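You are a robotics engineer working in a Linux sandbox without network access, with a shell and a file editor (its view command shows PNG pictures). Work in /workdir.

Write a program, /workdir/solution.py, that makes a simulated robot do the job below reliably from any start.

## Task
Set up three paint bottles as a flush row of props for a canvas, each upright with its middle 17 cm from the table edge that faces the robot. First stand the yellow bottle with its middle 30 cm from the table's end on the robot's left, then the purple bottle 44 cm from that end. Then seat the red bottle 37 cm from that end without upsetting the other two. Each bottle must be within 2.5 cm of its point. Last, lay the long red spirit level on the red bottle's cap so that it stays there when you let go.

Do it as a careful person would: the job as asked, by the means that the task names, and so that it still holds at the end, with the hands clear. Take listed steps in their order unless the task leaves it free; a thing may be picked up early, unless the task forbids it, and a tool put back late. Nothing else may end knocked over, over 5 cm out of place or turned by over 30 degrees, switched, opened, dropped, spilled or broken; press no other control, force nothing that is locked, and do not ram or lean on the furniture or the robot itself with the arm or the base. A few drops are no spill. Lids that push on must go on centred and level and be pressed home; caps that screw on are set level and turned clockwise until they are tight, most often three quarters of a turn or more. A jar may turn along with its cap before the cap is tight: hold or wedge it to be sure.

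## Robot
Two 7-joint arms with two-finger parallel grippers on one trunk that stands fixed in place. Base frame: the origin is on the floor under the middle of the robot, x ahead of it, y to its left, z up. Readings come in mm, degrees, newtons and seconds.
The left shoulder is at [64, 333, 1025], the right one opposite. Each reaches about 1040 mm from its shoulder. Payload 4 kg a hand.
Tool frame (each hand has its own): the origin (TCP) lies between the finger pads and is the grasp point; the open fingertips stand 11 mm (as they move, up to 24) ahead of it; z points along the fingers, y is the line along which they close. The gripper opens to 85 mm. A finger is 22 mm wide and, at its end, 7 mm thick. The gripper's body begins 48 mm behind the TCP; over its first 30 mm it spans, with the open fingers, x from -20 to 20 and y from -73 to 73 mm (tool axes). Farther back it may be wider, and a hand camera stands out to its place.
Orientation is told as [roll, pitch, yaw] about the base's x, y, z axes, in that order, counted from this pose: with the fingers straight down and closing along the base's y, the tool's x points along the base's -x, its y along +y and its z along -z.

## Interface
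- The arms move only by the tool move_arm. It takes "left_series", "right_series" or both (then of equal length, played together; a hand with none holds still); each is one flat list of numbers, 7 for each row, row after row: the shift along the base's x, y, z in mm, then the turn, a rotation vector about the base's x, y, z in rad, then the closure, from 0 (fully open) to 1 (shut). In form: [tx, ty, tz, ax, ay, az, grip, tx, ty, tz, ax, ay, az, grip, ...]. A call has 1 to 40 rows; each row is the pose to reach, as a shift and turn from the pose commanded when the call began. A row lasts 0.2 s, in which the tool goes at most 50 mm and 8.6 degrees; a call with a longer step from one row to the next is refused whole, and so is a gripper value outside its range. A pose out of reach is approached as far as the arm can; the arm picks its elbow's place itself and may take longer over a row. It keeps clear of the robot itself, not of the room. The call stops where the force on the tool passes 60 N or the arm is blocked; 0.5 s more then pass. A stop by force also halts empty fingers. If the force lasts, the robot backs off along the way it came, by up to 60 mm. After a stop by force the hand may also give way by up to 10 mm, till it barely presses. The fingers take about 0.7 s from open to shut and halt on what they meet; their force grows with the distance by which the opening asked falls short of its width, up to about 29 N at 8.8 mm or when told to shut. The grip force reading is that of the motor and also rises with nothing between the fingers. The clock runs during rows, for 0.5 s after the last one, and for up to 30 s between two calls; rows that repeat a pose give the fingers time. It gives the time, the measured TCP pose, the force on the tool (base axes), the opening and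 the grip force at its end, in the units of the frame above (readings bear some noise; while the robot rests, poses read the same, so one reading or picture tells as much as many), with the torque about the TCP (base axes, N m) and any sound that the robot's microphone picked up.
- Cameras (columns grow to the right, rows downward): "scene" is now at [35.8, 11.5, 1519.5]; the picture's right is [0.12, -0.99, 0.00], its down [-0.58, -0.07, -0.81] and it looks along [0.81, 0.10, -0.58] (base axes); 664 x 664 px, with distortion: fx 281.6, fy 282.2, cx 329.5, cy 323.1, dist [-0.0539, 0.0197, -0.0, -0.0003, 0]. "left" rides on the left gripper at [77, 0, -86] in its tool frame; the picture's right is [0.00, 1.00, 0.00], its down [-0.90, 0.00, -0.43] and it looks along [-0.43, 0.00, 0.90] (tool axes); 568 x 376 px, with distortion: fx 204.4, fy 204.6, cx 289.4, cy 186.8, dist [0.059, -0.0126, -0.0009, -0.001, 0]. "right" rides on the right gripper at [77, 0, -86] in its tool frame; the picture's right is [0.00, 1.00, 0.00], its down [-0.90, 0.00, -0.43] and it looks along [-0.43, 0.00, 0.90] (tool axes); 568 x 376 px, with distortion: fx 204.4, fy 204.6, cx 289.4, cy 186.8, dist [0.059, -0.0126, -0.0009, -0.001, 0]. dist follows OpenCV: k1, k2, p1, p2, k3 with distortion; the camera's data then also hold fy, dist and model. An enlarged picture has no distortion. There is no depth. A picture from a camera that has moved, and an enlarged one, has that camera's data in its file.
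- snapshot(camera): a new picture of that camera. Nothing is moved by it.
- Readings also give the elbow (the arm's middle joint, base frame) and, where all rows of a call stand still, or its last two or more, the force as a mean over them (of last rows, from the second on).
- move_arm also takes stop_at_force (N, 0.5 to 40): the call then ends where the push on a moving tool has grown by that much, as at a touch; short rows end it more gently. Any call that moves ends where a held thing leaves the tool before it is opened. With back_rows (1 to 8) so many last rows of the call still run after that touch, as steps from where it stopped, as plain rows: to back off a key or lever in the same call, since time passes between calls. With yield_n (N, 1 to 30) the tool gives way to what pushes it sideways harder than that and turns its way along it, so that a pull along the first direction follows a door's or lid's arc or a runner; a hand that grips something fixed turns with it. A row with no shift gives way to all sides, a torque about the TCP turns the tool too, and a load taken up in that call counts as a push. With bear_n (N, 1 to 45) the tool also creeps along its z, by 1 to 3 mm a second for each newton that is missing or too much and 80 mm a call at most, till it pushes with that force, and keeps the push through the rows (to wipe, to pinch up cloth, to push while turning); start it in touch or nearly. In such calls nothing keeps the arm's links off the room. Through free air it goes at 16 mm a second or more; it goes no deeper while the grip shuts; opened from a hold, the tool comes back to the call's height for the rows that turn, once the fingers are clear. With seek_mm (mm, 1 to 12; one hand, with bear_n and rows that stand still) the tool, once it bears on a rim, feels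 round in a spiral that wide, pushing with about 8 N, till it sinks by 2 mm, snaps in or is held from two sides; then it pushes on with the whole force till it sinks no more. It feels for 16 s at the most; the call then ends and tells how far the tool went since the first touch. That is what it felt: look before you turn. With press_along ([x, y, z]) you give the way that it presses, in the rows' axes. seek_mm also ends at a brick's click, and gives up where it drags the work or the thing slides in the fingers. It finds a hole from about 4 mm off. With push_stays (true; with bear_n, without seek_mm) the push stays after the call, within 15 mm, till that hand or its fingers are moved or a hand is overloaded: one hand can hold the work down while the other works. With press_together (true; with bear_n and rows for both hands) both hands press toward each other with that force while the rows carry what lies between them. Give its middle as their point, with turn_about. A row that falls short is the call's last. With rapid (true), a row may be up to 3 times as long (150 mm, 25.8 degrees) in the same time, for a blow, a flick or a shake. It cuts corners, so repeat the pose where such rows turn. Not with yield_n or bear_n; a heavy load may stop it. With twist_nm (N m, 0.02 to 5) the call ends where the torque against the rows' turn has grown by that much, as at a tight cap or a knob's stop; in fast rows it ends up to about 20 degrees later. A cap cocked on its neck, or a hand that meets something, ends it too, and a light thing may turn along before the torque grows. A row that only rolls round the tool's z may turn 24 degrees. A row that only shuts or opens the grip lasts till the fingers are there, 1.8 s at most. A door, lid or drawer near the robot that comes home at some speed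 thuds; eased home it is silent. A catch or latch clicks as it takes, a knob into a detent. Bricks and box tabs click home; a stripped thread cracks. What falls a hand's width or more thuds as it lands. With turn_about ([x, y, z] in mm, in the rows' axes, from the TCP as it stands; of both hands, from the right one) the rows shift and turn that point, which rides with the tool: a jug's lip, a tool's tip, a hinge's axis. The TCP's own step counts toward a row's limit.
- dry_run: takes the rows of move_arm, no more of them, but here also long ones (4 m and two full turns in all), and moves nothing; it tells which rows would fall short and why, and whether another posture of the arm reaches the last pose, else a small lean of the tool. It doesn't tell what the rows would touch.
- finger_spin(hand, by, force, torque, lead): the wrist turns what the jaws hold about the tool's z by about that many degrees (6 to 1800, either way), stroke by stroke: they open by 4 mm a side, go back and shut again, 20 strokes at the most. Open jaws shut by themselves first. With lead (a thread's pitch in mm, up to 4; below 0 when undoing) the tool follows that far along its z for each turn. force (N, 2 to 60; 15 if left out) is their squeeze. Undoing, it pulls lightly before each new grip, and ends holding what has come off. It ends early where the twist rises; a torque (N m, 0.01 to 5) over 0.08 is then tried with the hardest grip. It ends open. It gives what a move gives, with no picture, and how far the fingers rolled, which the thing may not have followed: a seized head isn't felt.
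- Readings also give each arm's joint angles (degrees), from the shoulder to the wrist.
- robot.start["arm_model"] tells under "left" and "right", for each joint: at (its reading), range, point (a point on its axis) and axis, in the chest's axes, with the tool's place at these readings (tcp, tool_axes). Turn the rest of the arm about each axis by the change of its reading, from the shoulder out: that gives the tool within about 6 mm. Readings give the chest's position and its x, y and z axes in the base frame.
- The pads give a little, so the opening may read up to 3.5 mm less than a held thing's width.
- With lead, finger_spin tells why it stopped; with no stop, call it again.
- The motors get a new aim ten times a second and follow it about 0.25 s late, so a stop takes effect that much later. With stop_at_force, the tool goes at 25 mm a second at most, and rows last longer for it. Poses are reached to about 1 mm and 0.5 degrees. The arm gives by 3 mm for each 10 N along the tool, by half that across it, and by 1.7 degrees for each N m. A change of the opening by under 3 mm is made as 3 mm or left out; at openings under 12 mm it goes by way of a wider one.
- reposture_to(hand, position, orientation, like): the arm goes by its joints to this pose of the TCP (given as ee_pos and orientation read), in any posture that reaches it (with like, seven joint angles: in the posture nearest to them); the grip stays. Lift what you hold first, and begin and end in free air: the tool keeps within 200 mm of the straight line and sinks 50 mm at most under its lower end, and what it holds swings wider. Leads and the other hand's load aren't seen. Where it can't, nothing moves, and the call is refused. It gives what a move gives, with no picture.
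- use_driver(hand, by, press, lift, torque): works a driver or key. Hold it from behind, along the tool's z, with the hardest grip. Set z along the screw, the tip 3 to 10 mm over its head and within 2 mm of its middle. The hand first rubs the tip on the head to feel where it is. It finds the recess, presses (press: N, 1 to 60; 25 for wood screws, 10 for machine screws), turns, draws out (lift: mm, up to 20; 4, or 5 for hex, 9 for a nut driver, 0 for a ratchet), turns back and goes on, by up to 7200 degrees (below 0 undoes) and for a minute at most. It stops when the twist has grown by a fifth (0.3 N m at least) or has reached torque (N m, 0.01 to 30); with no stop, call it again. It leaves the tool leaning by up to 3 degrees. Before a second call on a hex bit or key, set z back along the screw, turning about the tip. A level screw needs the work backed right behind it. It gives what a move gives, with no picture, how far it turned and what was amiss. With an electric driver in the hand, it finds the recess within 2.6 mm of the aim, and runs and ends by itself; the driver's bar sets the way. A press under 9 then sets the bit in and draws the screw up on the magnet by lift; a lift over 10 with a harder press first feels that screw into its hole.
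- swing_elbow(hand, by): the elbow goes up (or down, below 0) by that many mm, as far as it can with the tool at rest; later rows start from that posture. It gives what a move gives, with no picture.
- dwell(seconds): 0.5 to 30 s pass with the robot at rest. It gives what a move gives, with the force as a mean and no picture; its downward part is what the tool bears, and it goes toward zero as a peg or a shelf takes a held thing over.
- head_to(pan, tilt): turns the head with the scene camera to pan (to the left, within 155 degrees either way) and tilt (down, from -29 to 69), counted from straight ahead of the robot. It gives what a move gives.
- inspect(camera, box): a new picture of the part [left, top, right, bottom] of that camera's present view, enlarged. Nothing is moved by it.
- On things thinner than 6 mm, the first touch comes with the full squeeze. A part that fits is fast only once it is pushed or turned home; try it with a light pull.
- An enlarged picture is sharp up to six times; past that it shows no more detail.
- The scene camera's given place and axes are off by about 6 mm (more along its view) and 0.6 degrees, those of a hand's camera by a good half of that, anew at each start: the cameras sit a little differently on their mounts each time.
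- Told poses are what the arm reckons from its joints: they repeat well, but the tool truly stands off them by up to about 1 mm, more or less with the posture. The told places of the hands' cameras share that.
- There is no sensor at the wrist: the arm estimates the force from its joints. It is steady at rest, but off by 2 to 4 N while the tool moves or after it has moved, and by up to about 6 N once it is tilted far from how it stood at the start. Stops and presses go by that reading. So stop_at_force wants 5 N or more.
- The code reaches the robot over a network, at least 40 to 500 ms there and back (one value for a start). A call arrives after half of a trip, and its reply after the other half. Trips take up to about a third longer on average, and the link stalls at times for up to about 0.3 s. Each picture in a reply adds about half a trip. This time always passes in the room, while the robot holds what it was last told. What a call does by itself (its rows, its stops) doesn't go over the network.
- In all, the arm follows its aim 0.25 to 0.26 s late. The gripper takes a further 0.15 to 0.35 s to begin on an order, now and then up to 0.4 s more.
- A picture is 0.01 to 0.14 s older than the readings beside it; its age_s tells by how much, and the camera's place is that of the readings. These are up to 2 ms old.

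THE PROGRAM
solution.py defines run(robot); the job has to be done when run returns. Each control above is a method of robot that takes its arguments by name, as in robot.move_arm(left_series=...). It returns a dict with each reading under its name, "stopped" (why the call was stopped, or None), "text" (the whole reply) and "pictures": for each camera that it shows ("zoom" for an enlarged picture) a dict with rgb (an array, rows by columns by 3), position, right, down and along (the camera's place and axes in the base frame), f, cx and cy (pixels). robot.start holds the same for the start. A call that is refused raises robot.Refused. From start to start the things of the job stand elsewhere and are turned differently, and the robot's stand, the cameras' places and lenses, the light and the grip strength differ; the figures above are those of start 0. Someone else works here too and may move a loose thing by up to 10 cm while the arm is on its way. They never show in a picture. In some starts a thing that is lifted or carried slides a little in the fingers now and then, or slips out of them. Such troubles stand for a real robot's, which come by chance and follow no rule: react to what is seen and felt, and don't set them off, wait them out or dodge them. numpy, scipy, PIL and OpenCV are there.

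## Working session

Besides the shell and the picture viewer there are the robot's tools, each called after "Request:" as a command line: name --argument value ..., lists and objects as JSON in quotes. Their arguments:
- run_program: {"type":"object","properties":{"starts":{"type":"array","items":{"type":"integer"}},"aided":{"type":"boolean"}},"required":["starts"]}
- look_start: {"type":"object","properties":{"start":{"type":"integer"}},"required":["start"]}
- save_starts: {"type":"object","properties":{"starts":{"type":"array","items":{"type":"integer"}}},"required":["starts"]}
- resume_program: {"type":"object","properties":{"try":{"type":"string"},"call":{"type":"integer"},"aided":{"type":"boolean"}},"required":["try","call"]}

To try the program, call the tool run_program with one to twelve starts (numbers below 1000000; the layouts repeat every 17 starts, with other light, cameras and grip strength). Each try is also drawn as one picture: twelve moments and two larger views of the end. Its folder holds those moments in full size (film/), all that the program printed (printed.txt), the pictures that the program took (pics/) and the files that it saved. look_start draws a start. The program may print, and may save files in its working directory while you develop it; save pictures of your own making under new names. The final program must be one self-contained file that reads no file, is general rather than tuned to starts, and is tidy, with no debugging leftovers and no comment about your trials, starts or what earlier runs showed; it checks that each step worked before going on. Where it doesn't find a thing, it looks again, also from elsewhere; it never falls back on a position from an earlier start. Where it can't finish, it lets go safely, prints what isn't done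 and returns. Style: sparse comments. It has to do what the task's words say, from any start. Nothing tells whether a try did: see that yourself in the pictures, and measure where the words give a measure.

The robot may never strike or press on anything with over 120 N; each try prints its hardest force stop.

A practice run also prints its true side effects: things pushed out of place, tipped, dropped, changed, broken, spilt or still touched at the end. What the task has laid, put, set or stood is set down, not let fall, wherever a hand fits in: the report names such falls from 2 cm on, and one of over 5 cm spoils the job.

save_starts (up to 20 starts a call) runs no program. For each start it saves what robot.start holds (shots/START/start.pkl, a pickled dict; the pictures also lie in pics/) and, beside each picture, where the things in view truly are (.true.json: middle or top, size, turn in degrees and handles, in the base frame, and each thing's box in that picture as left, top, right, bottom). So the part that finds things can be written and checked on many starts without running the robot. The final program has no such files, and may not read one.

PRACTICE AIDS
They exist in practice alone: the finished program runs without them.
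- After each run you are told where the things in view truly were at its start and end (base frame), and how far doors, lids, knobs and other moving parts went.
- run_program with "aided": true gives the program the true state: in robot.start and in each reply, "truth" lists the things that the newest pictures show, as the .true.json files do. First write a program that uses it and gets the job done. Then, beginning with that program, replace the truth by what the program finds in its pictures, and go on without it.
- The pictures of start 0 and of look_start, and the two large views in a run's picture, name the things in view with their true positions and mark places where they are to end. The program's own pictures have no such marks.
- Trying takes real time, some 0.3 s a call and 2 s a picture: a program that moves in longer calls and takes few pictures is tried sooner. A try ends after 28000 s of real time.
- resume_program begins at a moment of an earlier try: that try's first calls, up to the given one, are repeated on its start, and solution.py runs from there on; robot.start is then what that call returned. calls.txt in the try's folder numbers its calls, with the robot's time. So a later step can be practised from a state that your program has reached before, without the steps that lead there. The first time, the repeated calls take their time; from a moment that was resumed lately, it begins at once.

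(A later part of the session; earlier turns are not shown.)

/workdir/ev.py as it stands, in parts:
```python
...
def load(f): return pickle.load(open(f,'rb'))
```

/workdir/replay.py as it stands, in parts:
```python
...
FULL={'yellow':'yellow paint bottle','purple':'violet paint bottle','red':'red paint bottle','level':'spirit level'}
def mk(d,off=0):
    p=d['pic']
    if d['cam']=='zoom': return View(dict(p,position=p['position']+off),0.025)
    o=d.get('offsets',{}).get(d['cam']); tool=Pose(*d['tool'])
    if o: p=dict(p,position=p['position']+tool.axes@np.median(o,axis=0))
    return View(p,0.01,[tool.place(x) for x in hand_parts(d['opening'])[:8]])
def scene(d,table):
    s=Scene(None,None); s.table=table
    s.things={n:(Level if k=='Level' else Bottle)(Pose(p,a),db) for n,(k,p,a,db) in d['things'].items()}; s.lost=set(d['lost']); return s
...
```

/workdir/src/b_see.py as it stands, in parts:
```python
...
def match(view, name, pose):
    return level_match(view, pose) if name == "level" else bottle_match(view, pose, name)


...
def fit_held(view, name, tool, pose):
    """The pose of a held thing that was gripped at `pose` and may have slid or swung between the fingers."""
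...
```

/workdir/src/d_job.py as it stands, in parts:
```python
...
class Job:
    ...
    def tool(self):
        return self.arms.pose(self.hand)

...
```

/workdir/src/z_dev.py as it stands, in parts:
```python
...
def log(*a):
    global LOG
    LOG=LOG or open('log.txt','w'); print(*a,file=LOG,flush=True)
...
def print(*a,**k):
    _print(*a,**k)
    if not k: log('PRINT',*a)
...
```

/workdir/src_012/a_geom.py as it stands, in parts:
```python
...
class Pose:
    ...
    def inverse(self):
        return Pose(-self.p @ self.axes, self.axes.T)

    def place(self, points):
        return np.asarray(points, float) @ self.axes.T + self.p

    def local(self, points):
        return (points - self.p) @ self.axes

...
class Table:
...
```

View /workdir/v/a.jpg

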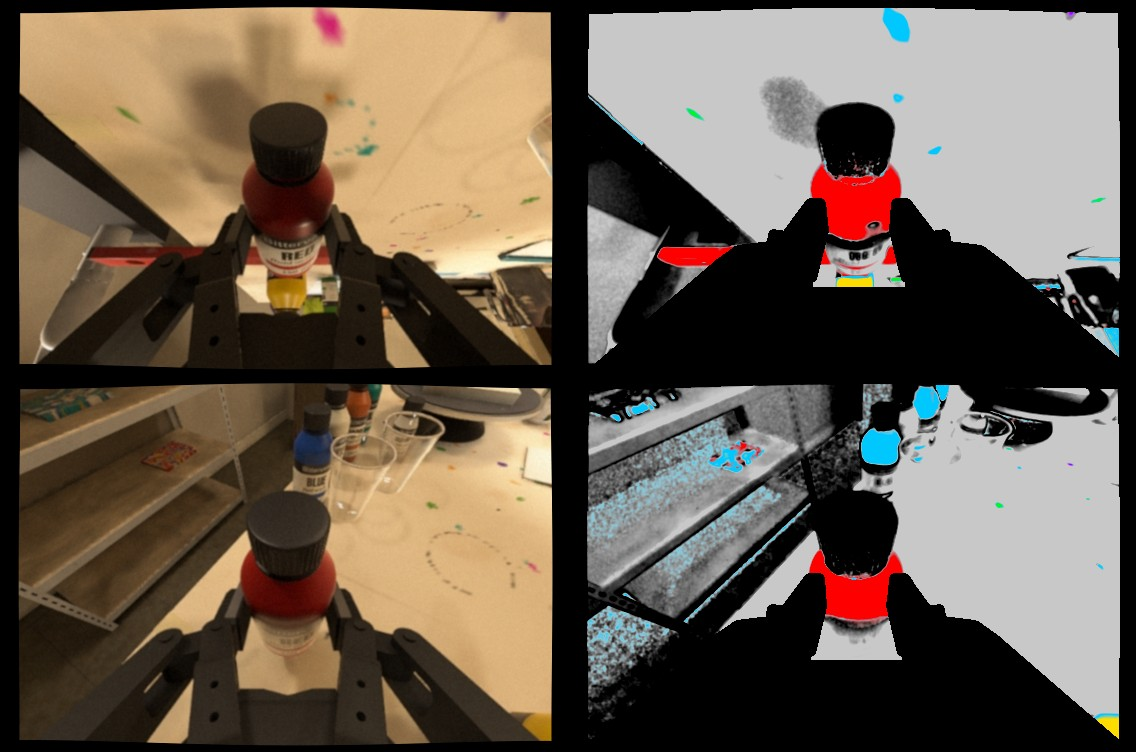

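```bash
cd /workdir; cat > ev_fit.py <<'E'
from replay import *
def frames(run):
    out=[]; name=None; cur=None
    for l in open(run+'/log.txt'):
        if l.startswith('>> take'): name=l.split("'")[1]; cur=None
        m=re.match(r'(\d+) snapshot',l)
        if m and name:
            f=f'{run}/v{int(m[1]):03d}.pkl'
            if cur is None: cur=[name,f,[]]; out.append(cur)
            else: last=f
        if 'load slide' in l and cur: cur[2].append(last)
    return out
def one(c):
    name,f0,fs=c; d=pickle.load(open(f0,'rb')); s=scene(d,Table(*d['table'])); tool=Pose(*d['tool']); t=s.things[name]; out=[]
    grip=tool.inverse()@t.pose; grip.p[1]-=tool.inverse().place(t.middle)[1]
    seen=tool.inverse()@fit_held(mk(d),name,tool,tool@grip); first=np.linalg.norm(seen.place(t.mark)-grip.place(t.mark))
    if first>=8: seen=grip
    if FULL[name] not in d['last']: return []
    c0=tool.local(np.array(d['last'][FULL[name]][0]))
    for f in fs:
        d=pickle.load(open(f,'rb')); tool=Pose(*d['tool'])
        if not any(x['name']==FULL[name] for x in d['truth'] or []): continue
        pose=fit_held(mk(d),name,tool,tool@grip)@seen.inverse()@grip
        est=tool.local(type(t)(pose).middle)-grip.place(t.pose.local(t.middle)); true=tool.local(np.array(d['last'][FULL[name]][0]))-c0
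        out.append((name=='level',round(float(np.linalg.norm(est-true)),1),round(float(np.linalg.norm(true)),1),round(float(np.linalg.norm(pose.place(t.mark)-(tool@grip).place(t.mark))),1),f[5:-4],round(float(first),1)))
    return out
if __name__=='__main__':
    import multiprocessing as mp
    C=sum((frames(r) for a in sys.argv[1:] for r in sorted(glob.glob(a))),[])
    with mp.Pool(2) as p: R=sum(p.map(one,C),[])
    for lv in (False,True):
        x=sorted([r for r in R if r[0]==lv],key=lambda r:r[1]); print('level' if lv else 'bottle',len(x),np.round(np.percentile([r[1] for r in x],[50,90,97]),1).tolist(),'first>8:',sum(r[5]>8 for r in x))
        print('  worst',[r[1:5] for r in x[-8:]]); print('  slid',[r[1:4] for r in x if r[2]>5]); print('  still',[r[1:5] for r in x if r[2]<3 and r[3]>7])
E
time OMP_NUM_THREADS=1 python ev_fit.py 'runs/009*' 'runs/01[1256]*'
```

```text
bottle 277 [1.3, 5.3, 16.6] first>8: 54
  worst [(28.6, 1.2, 32.7, '016_start30/v239'), (28.7, 0.5, 33.3, '016_start30/v377'), (28.8, 2.1, 32.5, '016_start30/v175'), (29.0, 1.7, 32.0, '016_start30/v143'), (29.2, 1.1, 32.0, '016_start30/v271'), (29.3, 1.0, 33.3, '016_start30/v110'), (30.1, 1.8, 33.2, '016_start30/v207'), (31.6, 4.1, 33.8, '016_start30/v320')]
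  slid [(0.2, 9.6, 9.4), (0.5, 36.0, 35.6), (0.6, 36.6, 36.2), (0.6, 10.2, 9.7), (0.7, 9.4, 9.5), (0.8, 6.3, 7.7), (1.1, 43.0, 43.6), (1.5, 43.8, 44.3), (1.7, 46.3, 45.7), (1.8, 6.9, 7.5), (1.9, 46.4, 44.9), (2.0, 46.3, 44.9), (2.3, 46.4, 44.9), (2.6, 45.7, 45.3), (4.7, 46.2, 42.2), (7.5, 5.1, 15.2), (18.7, 46.3, 29.3)]
  still [(11.2, 0.4, 10.1, '009_start23/v043'), (28.6, 1.2, 32.7, '016_start30/v239'), (28.7, 0.5, 33.3, '016_start30/v377'), (28.8, 2.1, 32.5, '016_start30/v175'), (29.0, 1.7, 32.0, '016_start30/v143'), (29.2, 1.1, 32.0, '016_start30/v271'), (29.3, 1.0, 33.3, '016_start30/v110'), (30.1, 1.8, 33.2, '016_start30/v207')]
level 95 [1.8, 4.2, 5.3] first>8: 0
  worst [(4.4, 11.5, 15.8, '009_start23/v092'), (4.4, 0.6, 4.1, '011_start22/v087'), (4.8, 0.4, 4.7, '009_start21/v128'), (4.9, 0.5, 5.0, '009_start25/v090'), (5.2, 0.4, 5.3, '009_start20/v089'), (5.9, 1.1, 7.1, '009_start28/v171'), (6.2, 0.9, 6.6, '012_start21/v092'), (6.5, 0.5, 6.8, '011_start28/v093')]
  slid [(2.7, 8.8, 11.2), (3.0, 5.5, 5.4), (3.8, 8.5, 11.8), (4.4, 11.5, 15.8)]
  still [(5.9, 1.1, 7.1, '009_start28/v171')]
real	2m41.731s
user	5m4.638s
sys	0m3.726s
```

```bash
cd /workdir && wc -l src/*.py && cat build.sh && cat src/a_geom.py
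```

```text
  289 src/a_geom.py
  314 src/b_see.py
  197 src/c_arm.py
  534 src/d_job.py
   58 src/z_aided.py
   53 src/z_dev.py
   22 src/z_test.py
   14 src/z_trace.py
 1481 total
cd /workdir; cat src/a_geom.py src/b_see.py src/c_arm.py src/d_job.py $1 > solution.py; python -c "import ast;ast.parse(open('solution.py').read())"; python -m pyflakes solution.py 2>/dev/null | head
"""Stand three paint bottles in a row and balance a spirit level on the middle one."""
import collections
import itertools

import cv2
import numpy as np
from scipy.spatial.transform import Rotation

UP = np.array([0.0, 0.0, 1.0])
TOOL_AT_ZERO = np.diag([-1.0, 1.0, -1.0])
SIDE = {"left": 1, "right": -1}
FULL_OPENING = 85.0
WORKTOP_HEIGHT = 900.0
LIFT = 45.0

ROW_DEPTH = 170.0
ROW = {"yellow": 300.0, "purple": 440.0, "red": 370.0}
FINGER_ROOM = {"yellow": -6.0, "purple": 6.0, "red": 0.0}
NAMES = ("level", *ROW)

BOTTLE_RADIUS, BOTTLE_HEIGHT, CAP_RADIUS = 24.5, 126.0, 14.7
LEVEL_HALF = np.array([225.0, 11.0, 26.0])


class Trouble(Exception):
    """A step failed and may be tried again after a new look."""


def unit(v):
    return v / np.linalg.norm(v)


def direction(heading):
    return np.array([np.cos(np.radians(heading)), np.sin(np.radians(heading)), 0.0])


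def heading_of(v):
    return np.degrees(np.arctan2(v[1], v[0]))


def wrap(angle, period=360.0):
    return (angle + period / 2) % period - period / 2


def turn(axis, degrees):
    return Rotation.from_rotvec(np.radians(degrees) * np.asarray(axis, float)).as_matrix()


def apart(a, b):
    return float(np.hypot(*(a - b)[:2]))


class Pose:
    def __init__(self, p, axes=np.eye(3)):
        self.p, self.axes = np.array(p, float), np.array(axes, float)

    def __matmul__(self, other):
        return Pose(self.place(other.p), self.axes @ other.axes)

    def inverse(self):
        return Pose(-self.p @ self.axes, self.axes.T)

    def place(self, points):
        return np.asarray(points, float) @ self.axes.T + self.p

    def local(self, points):
        return (points - self.p) @ self.axes

    def moved(self, shift):
        return Pose(self.p + shift, self.axes)

    def raised(self, height):
        return self.moved(height * UP)

    def backed(self, distance):
        return self.moved(-distance * self.axes[:, 2])

    def turn_to(self, other):
        return Rotation.from_matrix(other.axes @ self.axes.T).as_rotvec()

    def toward(self, other, share):
        spin = Rotation.from_rotvec(share * self.turn_to(other)).as_matrix()
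        return Pose(self.p + share * (other.p - self.p), spin @ self.axes)

    def steps_to(self, other, mm, degrees):
        count = max(np.linalg.norm(other.p - self.p) / mm,
                    np.degrees(np.linalg.norm(self.turn_to(other))) / degrees)
        return max(1, int(np.ceil(count)))


def tool_pose(p, heading, pitch):
    """Fingers point `pitch` degrees below `heading` and close sideways; the camera is on top."""
    z = np.cos(np.radians(pitch)) * direction(heading) - np.sin(np.radians(pitch)) * UP
    y = direction(heading - 90)
    return Pose(p, np.column_stack([np.cross(y, z), y, z]))


def ring(radius, height, count=16):
    a = np.linspace(0, 2 * np.pi, count, endpoint=False)
    return np.column_stack([radius * np.cos(a), radius * np.sin(a), np.full(count, float(height))])


def lattice(xs, ys, zs):
    return np.array(list(itertools.product(xs, ys, zs)), float)


def hand_parts(opening):
    """Convex pieces of the hand, as points in the tool frame. The two fingertips come first."""
    half = opening / 2
    joint = -77.5 + np.sqrt(57.5 ** 2 - (half - 5.5) ** 2)
    tip = joint + 44.5

    def link(side, width, outline):
        corners = np.array(outline + outline[:1], float)
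        edge = np.vstack([np.linspace(a, b, 4, endpoint=False) for a, b in zip(corners, corners[1:])])
        return np.array([(x, side * y, z) for x in (-width, 0, width) for y, z in edge])

    outlines = [(11, [(half, tip), (half + 7.5, tip), (half + 13, joint + 6), (half, joint + 6)]),
                (14, [(half + 2, joint + 4), (half + 28, joint - 1), (half + 31, joint - 8), (68, -80), (30, -88)]),
                (20, [(half + 2, joint), (half + 13, joint + 2), (20, -78), (7, -75)])]
    parts = [link(side, width, outline) for width, outline in outlines for side in (-1, 1)]
    parts.append(lattice((-20, 0, 20), (-18, -6, 6, 18), (-48, -75)))
    parts.append(np.vstack([ring(40, z) for z in (-78, -100, -120)]))
    parts.append(np.vstack([ring(48, z) for z in range(-140, -341, -25)]))
    parts.append(lattice((-60, -45), (-22, 0, 22), (-124, -104, -84)))
    parts.append(lattice((55, 100), (-22, 0, 22), (-110, -72)))
    parts.append(lattice((45, 78), (-50, 0, 50), (-150, -122)))
    return parts


def shoulder(hand):
    return np.array([60.0, 330.0 * SIDE[hand], 1025.0])


def facing(pose):
    return heading_of(pose.axes[:, 1]) + 90


def twist(hand, pose):
    return abs(wrap(facing(pose) - heading_of(pose.p - shoulder(hand))))


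def reachable(hand, pose, slack=0):
    return 310 - slack < np.linalg.norm(pose.backed(310).p - shoulder(hand)) < 716 + slack


def within_reach(hand, pose):
    """`pose`, drawn in toward the shoulder if it is too far off."""
    while not reachable(hand, pose) and apart(pose.p, shoulder(hand)) > 500:
        pose = pose.moved(-10 * direction(heading_of(pose.p - shoulder(hand))))
    return pose


def box_distance(excess):
    return np.linalg.norm(np.maximum(excess, 0), axis=-1) + np.minimum(excess.max(axis=-1), 0)


class Bottle:
    """The frame's origin is the middle of the foot; z runs to the cap."""
    width, span = 2 * BOTTLE_RADIUS, 120
    mark = BOTTLE_HEIGHT * UP
    surface = np.vstack([ring(BOTTLE_RADIUS, h) for h in (0, 23, 46, 69, 92)] + [ring(15, 110), ring(15, 126)])

    def __init__(self, pose, doubt=0.0):
        self.pose, self.doubt = pose, doubt

    @property
    def middle(self):
        return self.pose.place([0, 0, 62])

    @property
    def upright(self):
        return self.pose.axes[2, 2] > 0.9

    def distance(self, points):
        q = self.pose.local(points)
        radial, height = np.hypot(q[:, 0], q[:, 1]), q[:, 2]
        pieces = [np.column_stack([radial - r, np.abs(height - top / 2) - top / 2])
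                  for r, top in ((BOTTLE_RADIUS, 93), (20, 100), (15, BOTTLE_HEIGHT))]
        return np.min([box_distance(piece) for piece in pieces], axis=0)


class Level:
    """The frame's origin is the level's middle; x runs along it, z to the vial's notch."""
    mark, span = 16 * UP, 280
    surface = lattice(np.linspace(-225, 225, 31), (-11, 11), (-26, 0, 26))

    def __init__(self, pose, doubt=0.0):
        self.pose, self.doubt = pose, doubt

    @property
    def middle(self):
        return self.pose.p

    @property
    def upright(self):
        return abs(self.pose.axes[2, 2]) > 0.7

    @property
    def width(self):
        return 2 * LEVEL_HALF[1 if self.upright else 2]

    @property
    def half_height(self):
        return LEVEL_HALF[2 if self.upright else 1]

    @property
    def heading(self):
        return heading_of(self.pose.axes[:, 0])

    @property
    def underside(self):
        return self.middle - self.half_height * UP

    def distance(self, points):
        return box_distance(np.abs(self.pose.local(points)) - LEVEL_HALF)


class Table:
    span = np.inf

    def __init__(self, corner, heading):
        self.corner, self.heading, self.height = np.array(corner, float), heading, corner[2]
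        self.inward, self.rightward = direction(heading), direction(heading - 90)
        self.middle = self.goal("red")

    def point(self, depth, along):
        return self.corner + depth * self.inward + along * self.rightward

    def coordinates(self, p):
        return (p - self.corner) @ self.inward, (p - self.corner) @ self.rightward

    def lies_behind(self, eye, p):
        """Whether the table top is the backdrop of `p` as seen from `eye`."""
        return p[2] < eye[2] and min(self.coordinates(eye + (p - eye) * (self.height - eye[2]) / (p - eye)[2])) > 40

    def goal(self, colour):
        return self.point(ROW_DEPTH, ROW[colour] + FINGER_ROOM[colour])

    def distance(self, points):
        return points[:, 2] - self.height


def subdivide(path, mm, degrees):
    poses = path[:1]
    for a, b in zip(path, path[1:]):
        count = a.steps_to(b, mm, degrees)
        poses += [a.toward(b, k / count) for k in range(1, count + 1)]
    return poses


def clearance(points, path, things):
    """Least distance from `things` of tool-frame `points` moved along the poses of `path`."""
    cloud = np.vstack([pose.place(points) for pose in subdivide(path, 12, 4)])
    least = 200.0
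    for thing in things:
        near = cloud[np.abs(cloud - thing.middle).max(axis=1) < thing.span]
        if len(near):
            least = min(least, thing.distance(near).min())
    return least


def hand_clearance(opening, path, things):
    return clearance(np.vstack(hand_parts(opening)), path, things)


def loaded_hand(thing, grip):
    """Tool-frame points of the hand and of `thing`, held at the pose `grip`."""
    return np.vstack(hand_parts(thing.width) + [grip.place(thing.surface)])


def route(hand, start, end, lifts, points, things, slack=0):
    """The lowest free way for `points` from the tool pose `start` to one of `lifts` above `end`, or None."""
    best = (0, None)
    for lift in lifts:
        over = end.raised(lift)
        first = within_reach(hand, start.raised(max(0, over.p[2] - start.p[2])))
        ends = min(clearance(points, [pose], things) for pose in (start, over))
        for detour in [[]] + [[over.moved(100 * direction(facing(end) + a))] for a in (0, 180, 40, -40)]:
            path = [start, first, *detour, over]
            if ends > 0 and all(reachable(hand, pose, slack) for pose in path[1:]):
                room = clearance(points, path, things)
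                if room > np.clip(ends - 2, 8, 14):
                    return path[1:]
                if room > max(best[0], min(ends - 2, 6) - slack / 4):
                    best = (room, path[1:])
    return best[1]
```

```bash
cd /workdir && cat src/b_see.py
```

```text
LAYERS = ("cap", "yellow", "purple", "red", "other", "vial", "seen")
CAP_SHAPE = np.vstack([ring(CAP_RADIUS, 126, 24), ring(CAP_RADIUS, 110, 24), ring(13.5, 105, 24)])
SHOULDER_SHAPE = np.vstack([ring(13.5, 105, 24), ring(24, 92, 24), ring(24, 80, 24)])
BODY_SHAPE = np.vstack([ring(24.5, 92, 12), ring(24.5, 2, 12)])
LABEL_SHAPE = np.vstack([ring(24.5, 80, 24), ring(24.5, 10, 24)])
FOOT_SHAPE = np.vstack([ring(24.5, 10, 24), ring(23, 0, 24)])
BAR_SHAPE = lattice(np.linspace(-217, 217, 15), (-10.8, 10.8), (-26, 26))
END_SHAPE = lattice((217, 225), (-11, 11), (-26, 26))
VIAL_SHAPE = np.vstack([ring(r, h, 8) for r, h in ((3.3, -20), (5.3, -6), (5.3, 6), (3.3, 20))])[:, ::-1] + 16 * UP
CELL = 4.0

# How well a thing at some pose explains a picture, and whether it is plainly there or plainly not.
Match = collections.namedtuple("Match", "score plain absent")


def ramp(x, zero, one):
    return np.clip((x - zero) / (one - zero), 0, 1)


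def climb(score, steps, rounds=5):
    """Pattern search for the offsets that maximise `score`, beginning with `steps`."""
    best, steps = np.zeros(len(steps)), np.diag(np.array(steps, float))
    moves = [sign * step for step in steps for sign in (1, -1)]
    moves += [s * a + t * b for a, b in itertools.combinations(steps, 2) for s in (1, -1) for t in (1, -1)]
    top = score(best)
    for scale in 0.5 ** np.arange(rounds):
        for _ in range(12):
            before = top
            for move in moves:
                value = score(best + scale * move)
                if value > top:
                    best, top = best + scale * move, value
            if top <= before:
                break
    return best


class View:
    """One picture, undistorted and split into colour layers; the hand and `covers` are blanked out."""

    def __init__(self, picture, wobble, covers=()):
        self.wobble = wobble
        self.camera = Pose(picture["position"], np.column_stack([picture[k] for k in ("right", "down", "along")]))
        self.focal = np.array([picture["f"], picture.get("fy", picture["f"])])
        self.centre = np.array([picture["cx"], picture["cy"]])
        rgb = np.asarray(picture["rgb"], np.float32)
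        self.size = np.array(rgb.shape[1::-1])
        seen = np.ones(rgb.shape[:2], np.float32)
        if "dist" in picture:
            lens = np.array([[self.focal[0], 0, self.centre[0]], [0, self.focal[1], self.centre[1]], [0, 0, 1]])
            rgb, seen = (cv2.undistort(image, lens, np.array(picture["dist"], float)) for image in (rgb, seen))
        self.seen = (seen > 0.99).astype(np.uint8)
        for cover in covers:
            self.blank(self.seen, cover, 3)
        rgb = cv2.GaussianBlur(rgb, (0, 0), 0.8) + 5
        pixels = rgb[self.seen > 0][::5]
        low, high = np.percentile(pixels.sum(axis=1), [70, 90])
        rgb /= np.median(pixels[(pixels.sum(axis=1) >= low) & (pixels.sum(axis=1) <= high)], axis=0)
        self.light = rgb.max(axis=2)
        redness, blueness = np.log(rgb[..., 0] / rgb[..., 1]), np.log(rgb[..., 2] / rgb[..., 1])
        tint = np.hypot(redness + 0.02, blueness - 0.08)
        yellow = ramp(blueness, -0.45, -0.95) * ramp(redness, -0.05, 0.08) * ramp(redness, 0.5, 0.35)
        purple = ramp(blueness, 0.25, 0.5) * ramp(redness, 0.0, 0.12) * ramp(blueness - redness, 0, 0.2)
        red = (ramp(redness, 0.15, 0.5) * ramp(blueness + 0.45 * redness, -0.05, 0.1)
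               * ramp(redness - 2 * blueness, -0.1, 0.1))
        other = ramp(tint, 0.3, 0.5) * np.clip(1 - yellow - purple - red, 0, 1)
        cap = ramp(self.light - 1.5 * np.clip(blueness, -0.1, 0.16), 0.68, 0.42) * ramp(tint, 0.36, 0.2)
        vial = ramp(blueness, -0.2, -0.55) * ramp(redness, 0.05, -0.1)
        self.layers = np.dstack([cap, yellow, purple, red, other, vial, np.ones_like(cap)]) * self.seen[..., None]
        self.integrate()

    def integrate(self):
        sums = np.cumsum(self.layers, axis=1) - self.layers / 2
        self.sums = np.pad(sums, ((1, 1), (0, 0), (0, 0))).astype(np.float32)

    def project(self, points):
        q = self.camera.local(points)
        return q[..., :2] / np.maximum(q[..., 2:], 3) * self.focal + self.centre

    def outline(self, points):
        ahead = points[self.camera.local(points)[:, 2] > 10]
        corners = self.project(ahead) if len(ahead) > 2 else np.array([[-9, -9], [-9, -5], [-5, -9]])
        return cv2.convexHull(corners.astype(np.float32))[:, 0]

    def blank(self, image, points, margin):
        corners = np.round(self.outline(points)).astype(np.int32)
        cv2.fillConvexPoly(image, corners, 0)
        cv2.polylines(image, [corners], True, 0, 2 * margin + 1)

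    def ignore(self, points, layer="seen"):
        """Blank out what shows as `layer` within the outline of `points`."""
        keep = np.ones_like(self.seen)
        self.blank(keep, points, 3)
        self.layers[(keep == 0) & (self.layers[..., LAYERS.index(layer)] > 0.1)] = 0
        self.integrate()

    def content(self, polygon):
        """The sum of each layer inside a convex polygon, by Green's theorem."""
        if polygon is not None and (polygon.min() < 0 or (polygon >= self.size).any()):
            frame = np.array([[0, 0], [1, 0], [1, 1], [0, 1]]) * self.size - 0.5
            polygon = common(polygon, frame.astype(np.float32))
        if polygon is None:
            return dict.fromkeys(LAYERS, 0.0)
        loop = np.vstack([polygon, polygon[:1]])
        way = np.append(0, np.cumsum(np.linalg.norm(np.diff(loop, axis=0), axis=1)))
        at = np.union1d(way, np.arange(0, way[-1], 1.0))
        x, y = (np.interp(at, way, loop[:, k]).astype(np.float32) for k in (0, 1))
        values = cv2.remap(self.sums, (x[1:] + x[:-1])[None] / 2, (y[1:] + y[:-1])[None] / 2 + 1,
                           cv2.INTER_LINEAR, borderMode=cv2.BORDER_REPLICATE)[0]
        sign = np.sign(cv2.contourArea(polygon, oriented=True))
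        return dict(zip(LAYERS, sign * np.diff(y) @ values))

    def shown(self, pose, shape, cover=None):
        """The content of the outline of `shape` outside that of `cover`, and whether most of it is in view."""
        outline = self.outline(pose.place(shape))
        whole = self.content(outline)
        covered = self.content(None if cover is None else common(outline, self.outline(pose.place(cover))))
        in_view = whole["seen"] > 0.7 * cv2.contourArea(outline)
        return dict({layer: whole[layer] - covered[layer] for layer in LAYERS}, in_view=in_view)

    def sample(self, image, points):
        u = self.project(points).astype(np.float32)
        return cv2.remap(np.ascontiguousarray(image, np.float32), u[..., 0], u[..., 1], cv2.INTER_LINEAR)

    def plan(self, layer, points):
        return self.sample(self.layers[..., LAYERS.index(layer)], points)

    def doubt(self, p):
        return 2 + self.wobble * np.linalg.norm(p - self.camera.p)


def common(a, b):
    area, polygon = cv2.intersectConvexConvex(a, b)
    return polygon[:, 0] if area > 0.5 and polygon is not None else None


def camera_offset(view, tool, opening):
    """How far a hand's camera sits off its told place (tool axes), from the edges of the open fingertips."""
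    half, tip = opening / 2, 8.0
    edges = [(lattice([11], half + np.linspace(1.5, 5.5, 6), [tip]), unit(np.array([1, 0, 1]))),
             (lattice(np.linspace(-8, 8, 6), [half], [tip]), np.array([0, -1, 0])),
             (lattice([-11], [half], tip - np.linspace(4, 26, 6)), np.array([0, -1, 0]))]
    inside, outside = (tool.place(np.vstack([(points + step * normal) * [1, side, 1]
                                             for points, normal in edges for side in (1, -1)])) for step in (-0.8, 0.8))
    light, best = np.log(np.clip(view.light, 0.15, 0.8)), np.zeros(3)
    for steps in (np.linspace(-14, 14, 29), np.linspace(-1, 1, 11)):
        offsets = best + lattice(steps, steps, steps)
        shifts = (offsets @ tool.axes.T)[:, None]
        contrast = view.sample(light, outside - shifts) - view.sample(light, inside - shifts)
        scores = np.sqrt(np.maximum(contrast.reshape(len(offsets), 6, -1).mean(axis=2), 0)).mean(axis=1)
        best = offsets[scores.argmax()]
    return best if scores.max() > 0.62 else None


def table_cells(table):
    depth, along = np.meshgrid(np.arange(-40, 680, CELL), np.arange(-40, 1000, CELL), indexing="ij")
    return table.point(depth[..., None], along[..., None])


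def stamp(image, angle, length, width, offset=0.0):
    """Mean of a table map over a rectangle that lies `offset` from each cell, along `angle`."""
    reach = int((length / 2 + abs(offset)) / CELL) + int(width / 2 / CELL) + 1
    depth, right = np.mgrid[-reach:reach + 1, -reach:reach + 1] * CELL
    c, s = direction(angle)[:2]
    kernel = (np.abs(depth * c - right * s - offset) <= length / 2) & (np.abs(depth * s + right * c) <= width / 2)
    return cv2.filter2D(image, -1, (kernel / kernel.sum()).astype(np.float32), borderType=cv2.BORDER_CONSTANT)


def peaks(response, count, least):
    response, found = response.copy(), []
    while len(found) < count and response.max() > least:
        row, column = np.unravel_index(response.argmax(), response.shape)
        found.append((row, column))
        response[max(0, row - 10):row + 11, max(0, column - 10):column + 11] = -1
    return found


def edge_line(view, origin, heading, across, along, angles):
    """Offset and heading of the line where the dark floor gives way to the table top, and its contrast."""
    best = (-1.0, 0.0, heading)
    for angle in heading + np.asarray(angles):
        points = origin + across[:, None, None] * direction(angle) + along[:, None] * direction(angle + 90)
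        light, seen = view.sample(np.minimum(view.light, 0.9), points), view.sample(view.seen, points) > 0.99
        near, far = (np.where(np.roll(seen, k, 0) & np.roll(seen, -k, 0),
                              np.roll(light, -k, 0) - np.roll(light, k, 0), 0).mean(axis=1) for k in (2, 8))
        rise = np.minimum(near, far + 0.05)[8:-8]
        k = int(rise.argmax())
        if rise[k] > best[0]:
            weight = np.maximum(near[k + 5:k + 12], 0) ** 2
            best = (rise[k], weight @ across[k + 5:k + 12] / max(weight.sum(), 1e-9), angle)
    return best


def find_table(view, guess, spread, swing):
    """The table's near left corner and heading, at the height of `guess` and within `spread` of it."""
    across = np.arange(-spread - 16, spread + 16, 2.0)
    middle = guess.point(0, 370)
    along = np.arange(-420, 330, 6.0)
    _, _, heading = edge_line(view, middle, guess.heading, across, along, np.arange(-swing, swing + 0.1, 0.5))
    front, depth, heading = edge_line(view, middle, heading, across, along, np.arange(-0.5, 0.51, 0.1))
    corner = middle + depth * direction(heading) + 370 * direction(heading + 90)
    end, offset, _ = edge_line(view, corner, heading - 90, across, np.arange(10, 290, 4.0), [0])
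    if min(front, end) < 0.1:
        return None
    return Table(corner + offset * direction(heading - 90), heading)


def bottle_match(view, pose, colour):
    height = pose.local(view.camera.p)[2]
    cap = view.shown(pose, CAP_SHAPE, None if height > 100 else SHOULDER_SHAPE)
    rim = view.shown(pose, SHOULDER_SHAPE, CAP_SHAPE if height > 100 else LABEL_SHAPE)
    body = view.shown(pose, BODY_SHAPE)
    score = cap["cap"] - 0.4 * cap["seen"] + rim[colour] - rim["seen"] / 2 + 0.3 * body[colour]
    plain = cap["in_view"] and rim["seen"] > 0.15 * cap["seen"] and rim[colour] > 0.65 * rim["seen"]
    if Bottle(pose).upright:
        plain = plain and cap["cap"] > 0.38 * cap["seen"]
    else:
        foot = view.shown(pose, FOOT_SHAPE, LABEL_SHAPE if height > 10 else None)
        score += foot[colour] - foot["seen"] / 2
        plain = (plain and cap["cap"] > 0.2 * cap["seen"] > 2 and body[colour] < 0.85 * body["seen"]
                 and (height > 100 or foot[colour] > 0.5 * foot["seen"]))
    return Match(score, plain, rim["in_view"] and body[colour] < 0.1 * rim["seen"])


def level_match(view, pose):
    along = pose.local(view.camera.p)[0]
    near_end = np.sign(along) * END_SHAPE if abs(along) > 217 else None
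    bar, vial = view.shown(pose, BAR_SHAPE, near_end), view.shown(pose, VIAL_SHAPE)
    score = bar["red"] + bar["vial"] - bar["seen"] / 2 + 2 * vial["vial"] - vial["seen"]
    if near_end is not None:
        end = view.shown(pose, near_end)
        score += (end["cap"] - end["seen"] / 2) / 2
    plain = bar["red"] > 0.6 * bar["seen"] and vial["vial"] > 0.3 * vial["seen"] > 3
    return Match(score, plain, bar["seen"] > 1500 and bar["red"] < 0.3 * bar["seen"])


def match(view, name, pose):
    return level_match(view, pose) if name == "level" else bottle_match(view, pose, name)


def lying(middle, heading):
    axes = np.column_stack([-UP, direction(heading + 90), direction(heading)])
    return Pose(middle - 62 * direction(heading), axes)


def resting(underside, heading, roll):
    """A level on its edge (roll 0) or on one of its faces (90, -90)."""
    return Pose(underside + LEVEL_HALF[1 if roll else 2] * UP, turn(UP, heading) @ turn([1, 0, 0], roll))


def refit(view, name, pose):
    """The best match near `pose`, by sliding and turning the thing on what it rests on."""
    if name != "level" and Bottle(pose).upright:
        def moved(d):
            return pose.moved([d[0], d[1], 0])
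        return moved(climb(lambda d: match(view, name, moved(d)).score, (4, 4)))
    along = pose.axes[:, 0 if name == "level" else 2]
    pivot = pose.p if name == "level" else pose.place([0, 0, 105])

    def turned(d):
        spin = turn(UP, d[2])
        return Pose(pivot + spin @ (pose.p - pivot) + d[0] * along + d[1] * np.cross(UP, along), spin @ pose.axes)
    steps = (8, 4, 1.5) if name == "level" else (4, 4, 8)
    return turned(climb(lambda d: match(view, name, turned(d)).score, steps))


def fit_held(view, name, tool, pose):
    """The pose of a held thing that was gripped at `pose` and may have slid or swung between the fingers."""
    side = tool.axes[:, 1]

    def slid(d):
        swing = turn(side, d[3])
        shift = -d[0] * UP + d[1] * np.cross(UP, side) + d[2] * side
        return Pose(tool.p + swing @ (pose.p + shift - tool.p), swing @ pose.axes)

    def score(d):
        return match(view, name, slid(d)).score
    starts = [np.array([drop, 0, 0, swing]) for drop in (0, 25) for swing in (0, -12, 12)]
    return slid(max((start + climb(lambda d: score(start + d), (6, 4, 2, 4), 4) for start in starts), key=score))


def standing_guesses(view, table, colour, count):
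    cells = table_cells(table)
    cap, paint = view.plan("cap", cells + 120 * UP), view.plan(colour, cells + 88 * UP)
    response = stamp(cap, 0, 16, 16) * (1.2 - stamp(cap, 0, 70, 70)) * stamp(paint, 0, 44, 44)
    return [Pose(cells[at]) for at in peaks(response, count, 0.08)]


def lying_guesses(view, table, colour):
    cells = table_cells(table)
    spots = [cells[at] for at in peaks(stamp(view.plan(colour, cells + 40 * UP), 0, 24, 24), 4, 0.5)]
    poses = [lying(spot + BOTTLE_RADIUS * UP + offset * direction(heading), heading)
             for spot in spots for heading in range(0, 360, 20) for offset in (-28, 58)]
    return sorted(poses, key=lambda pose: -bottle_match(view, pose, colour).score)[:3]


def level_guesses(view, table, rolls):
    cells = table_cells(table)
    red, seen, vial = (view.plan(layer, cells + 36 * UP) for layer in ("red", "seen", "vial"))
    angles = np.arange(0, 180, 4)
    response = np.array([stamp(red + vial - seen / 2, a, 434, 20) for a in angles]) + 0.4 * stamp(vial, 0, 20, 20)
    k, row, column = np.unravel_index(response.argmax(), response.shape)
    return [resting(cells[row, column], table.heading + angles[k], roll) for roll in rolls if response.max() > 0.1]


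def sightings(view, table, name, guesses):
    """The things on the table that `guesses` plainly lead to, the best match first."""
    found = []
    for guess in guesses:
        pose = refit(view, name, guess)
        thing, fit = (Level if name == "level" else Bottle)(pose, view.doubt(pose.p)), match(view, name, pose)
        if fit.plain and fit.score > 0 and min(table.coordinates(thing.middle)) > -10:
            found.append((fit.score * (1.0 if thing.upright else 0.87), thing))
    return [thing for _, thing in sorted(found, key=lambda entry: -entry[0])]
```

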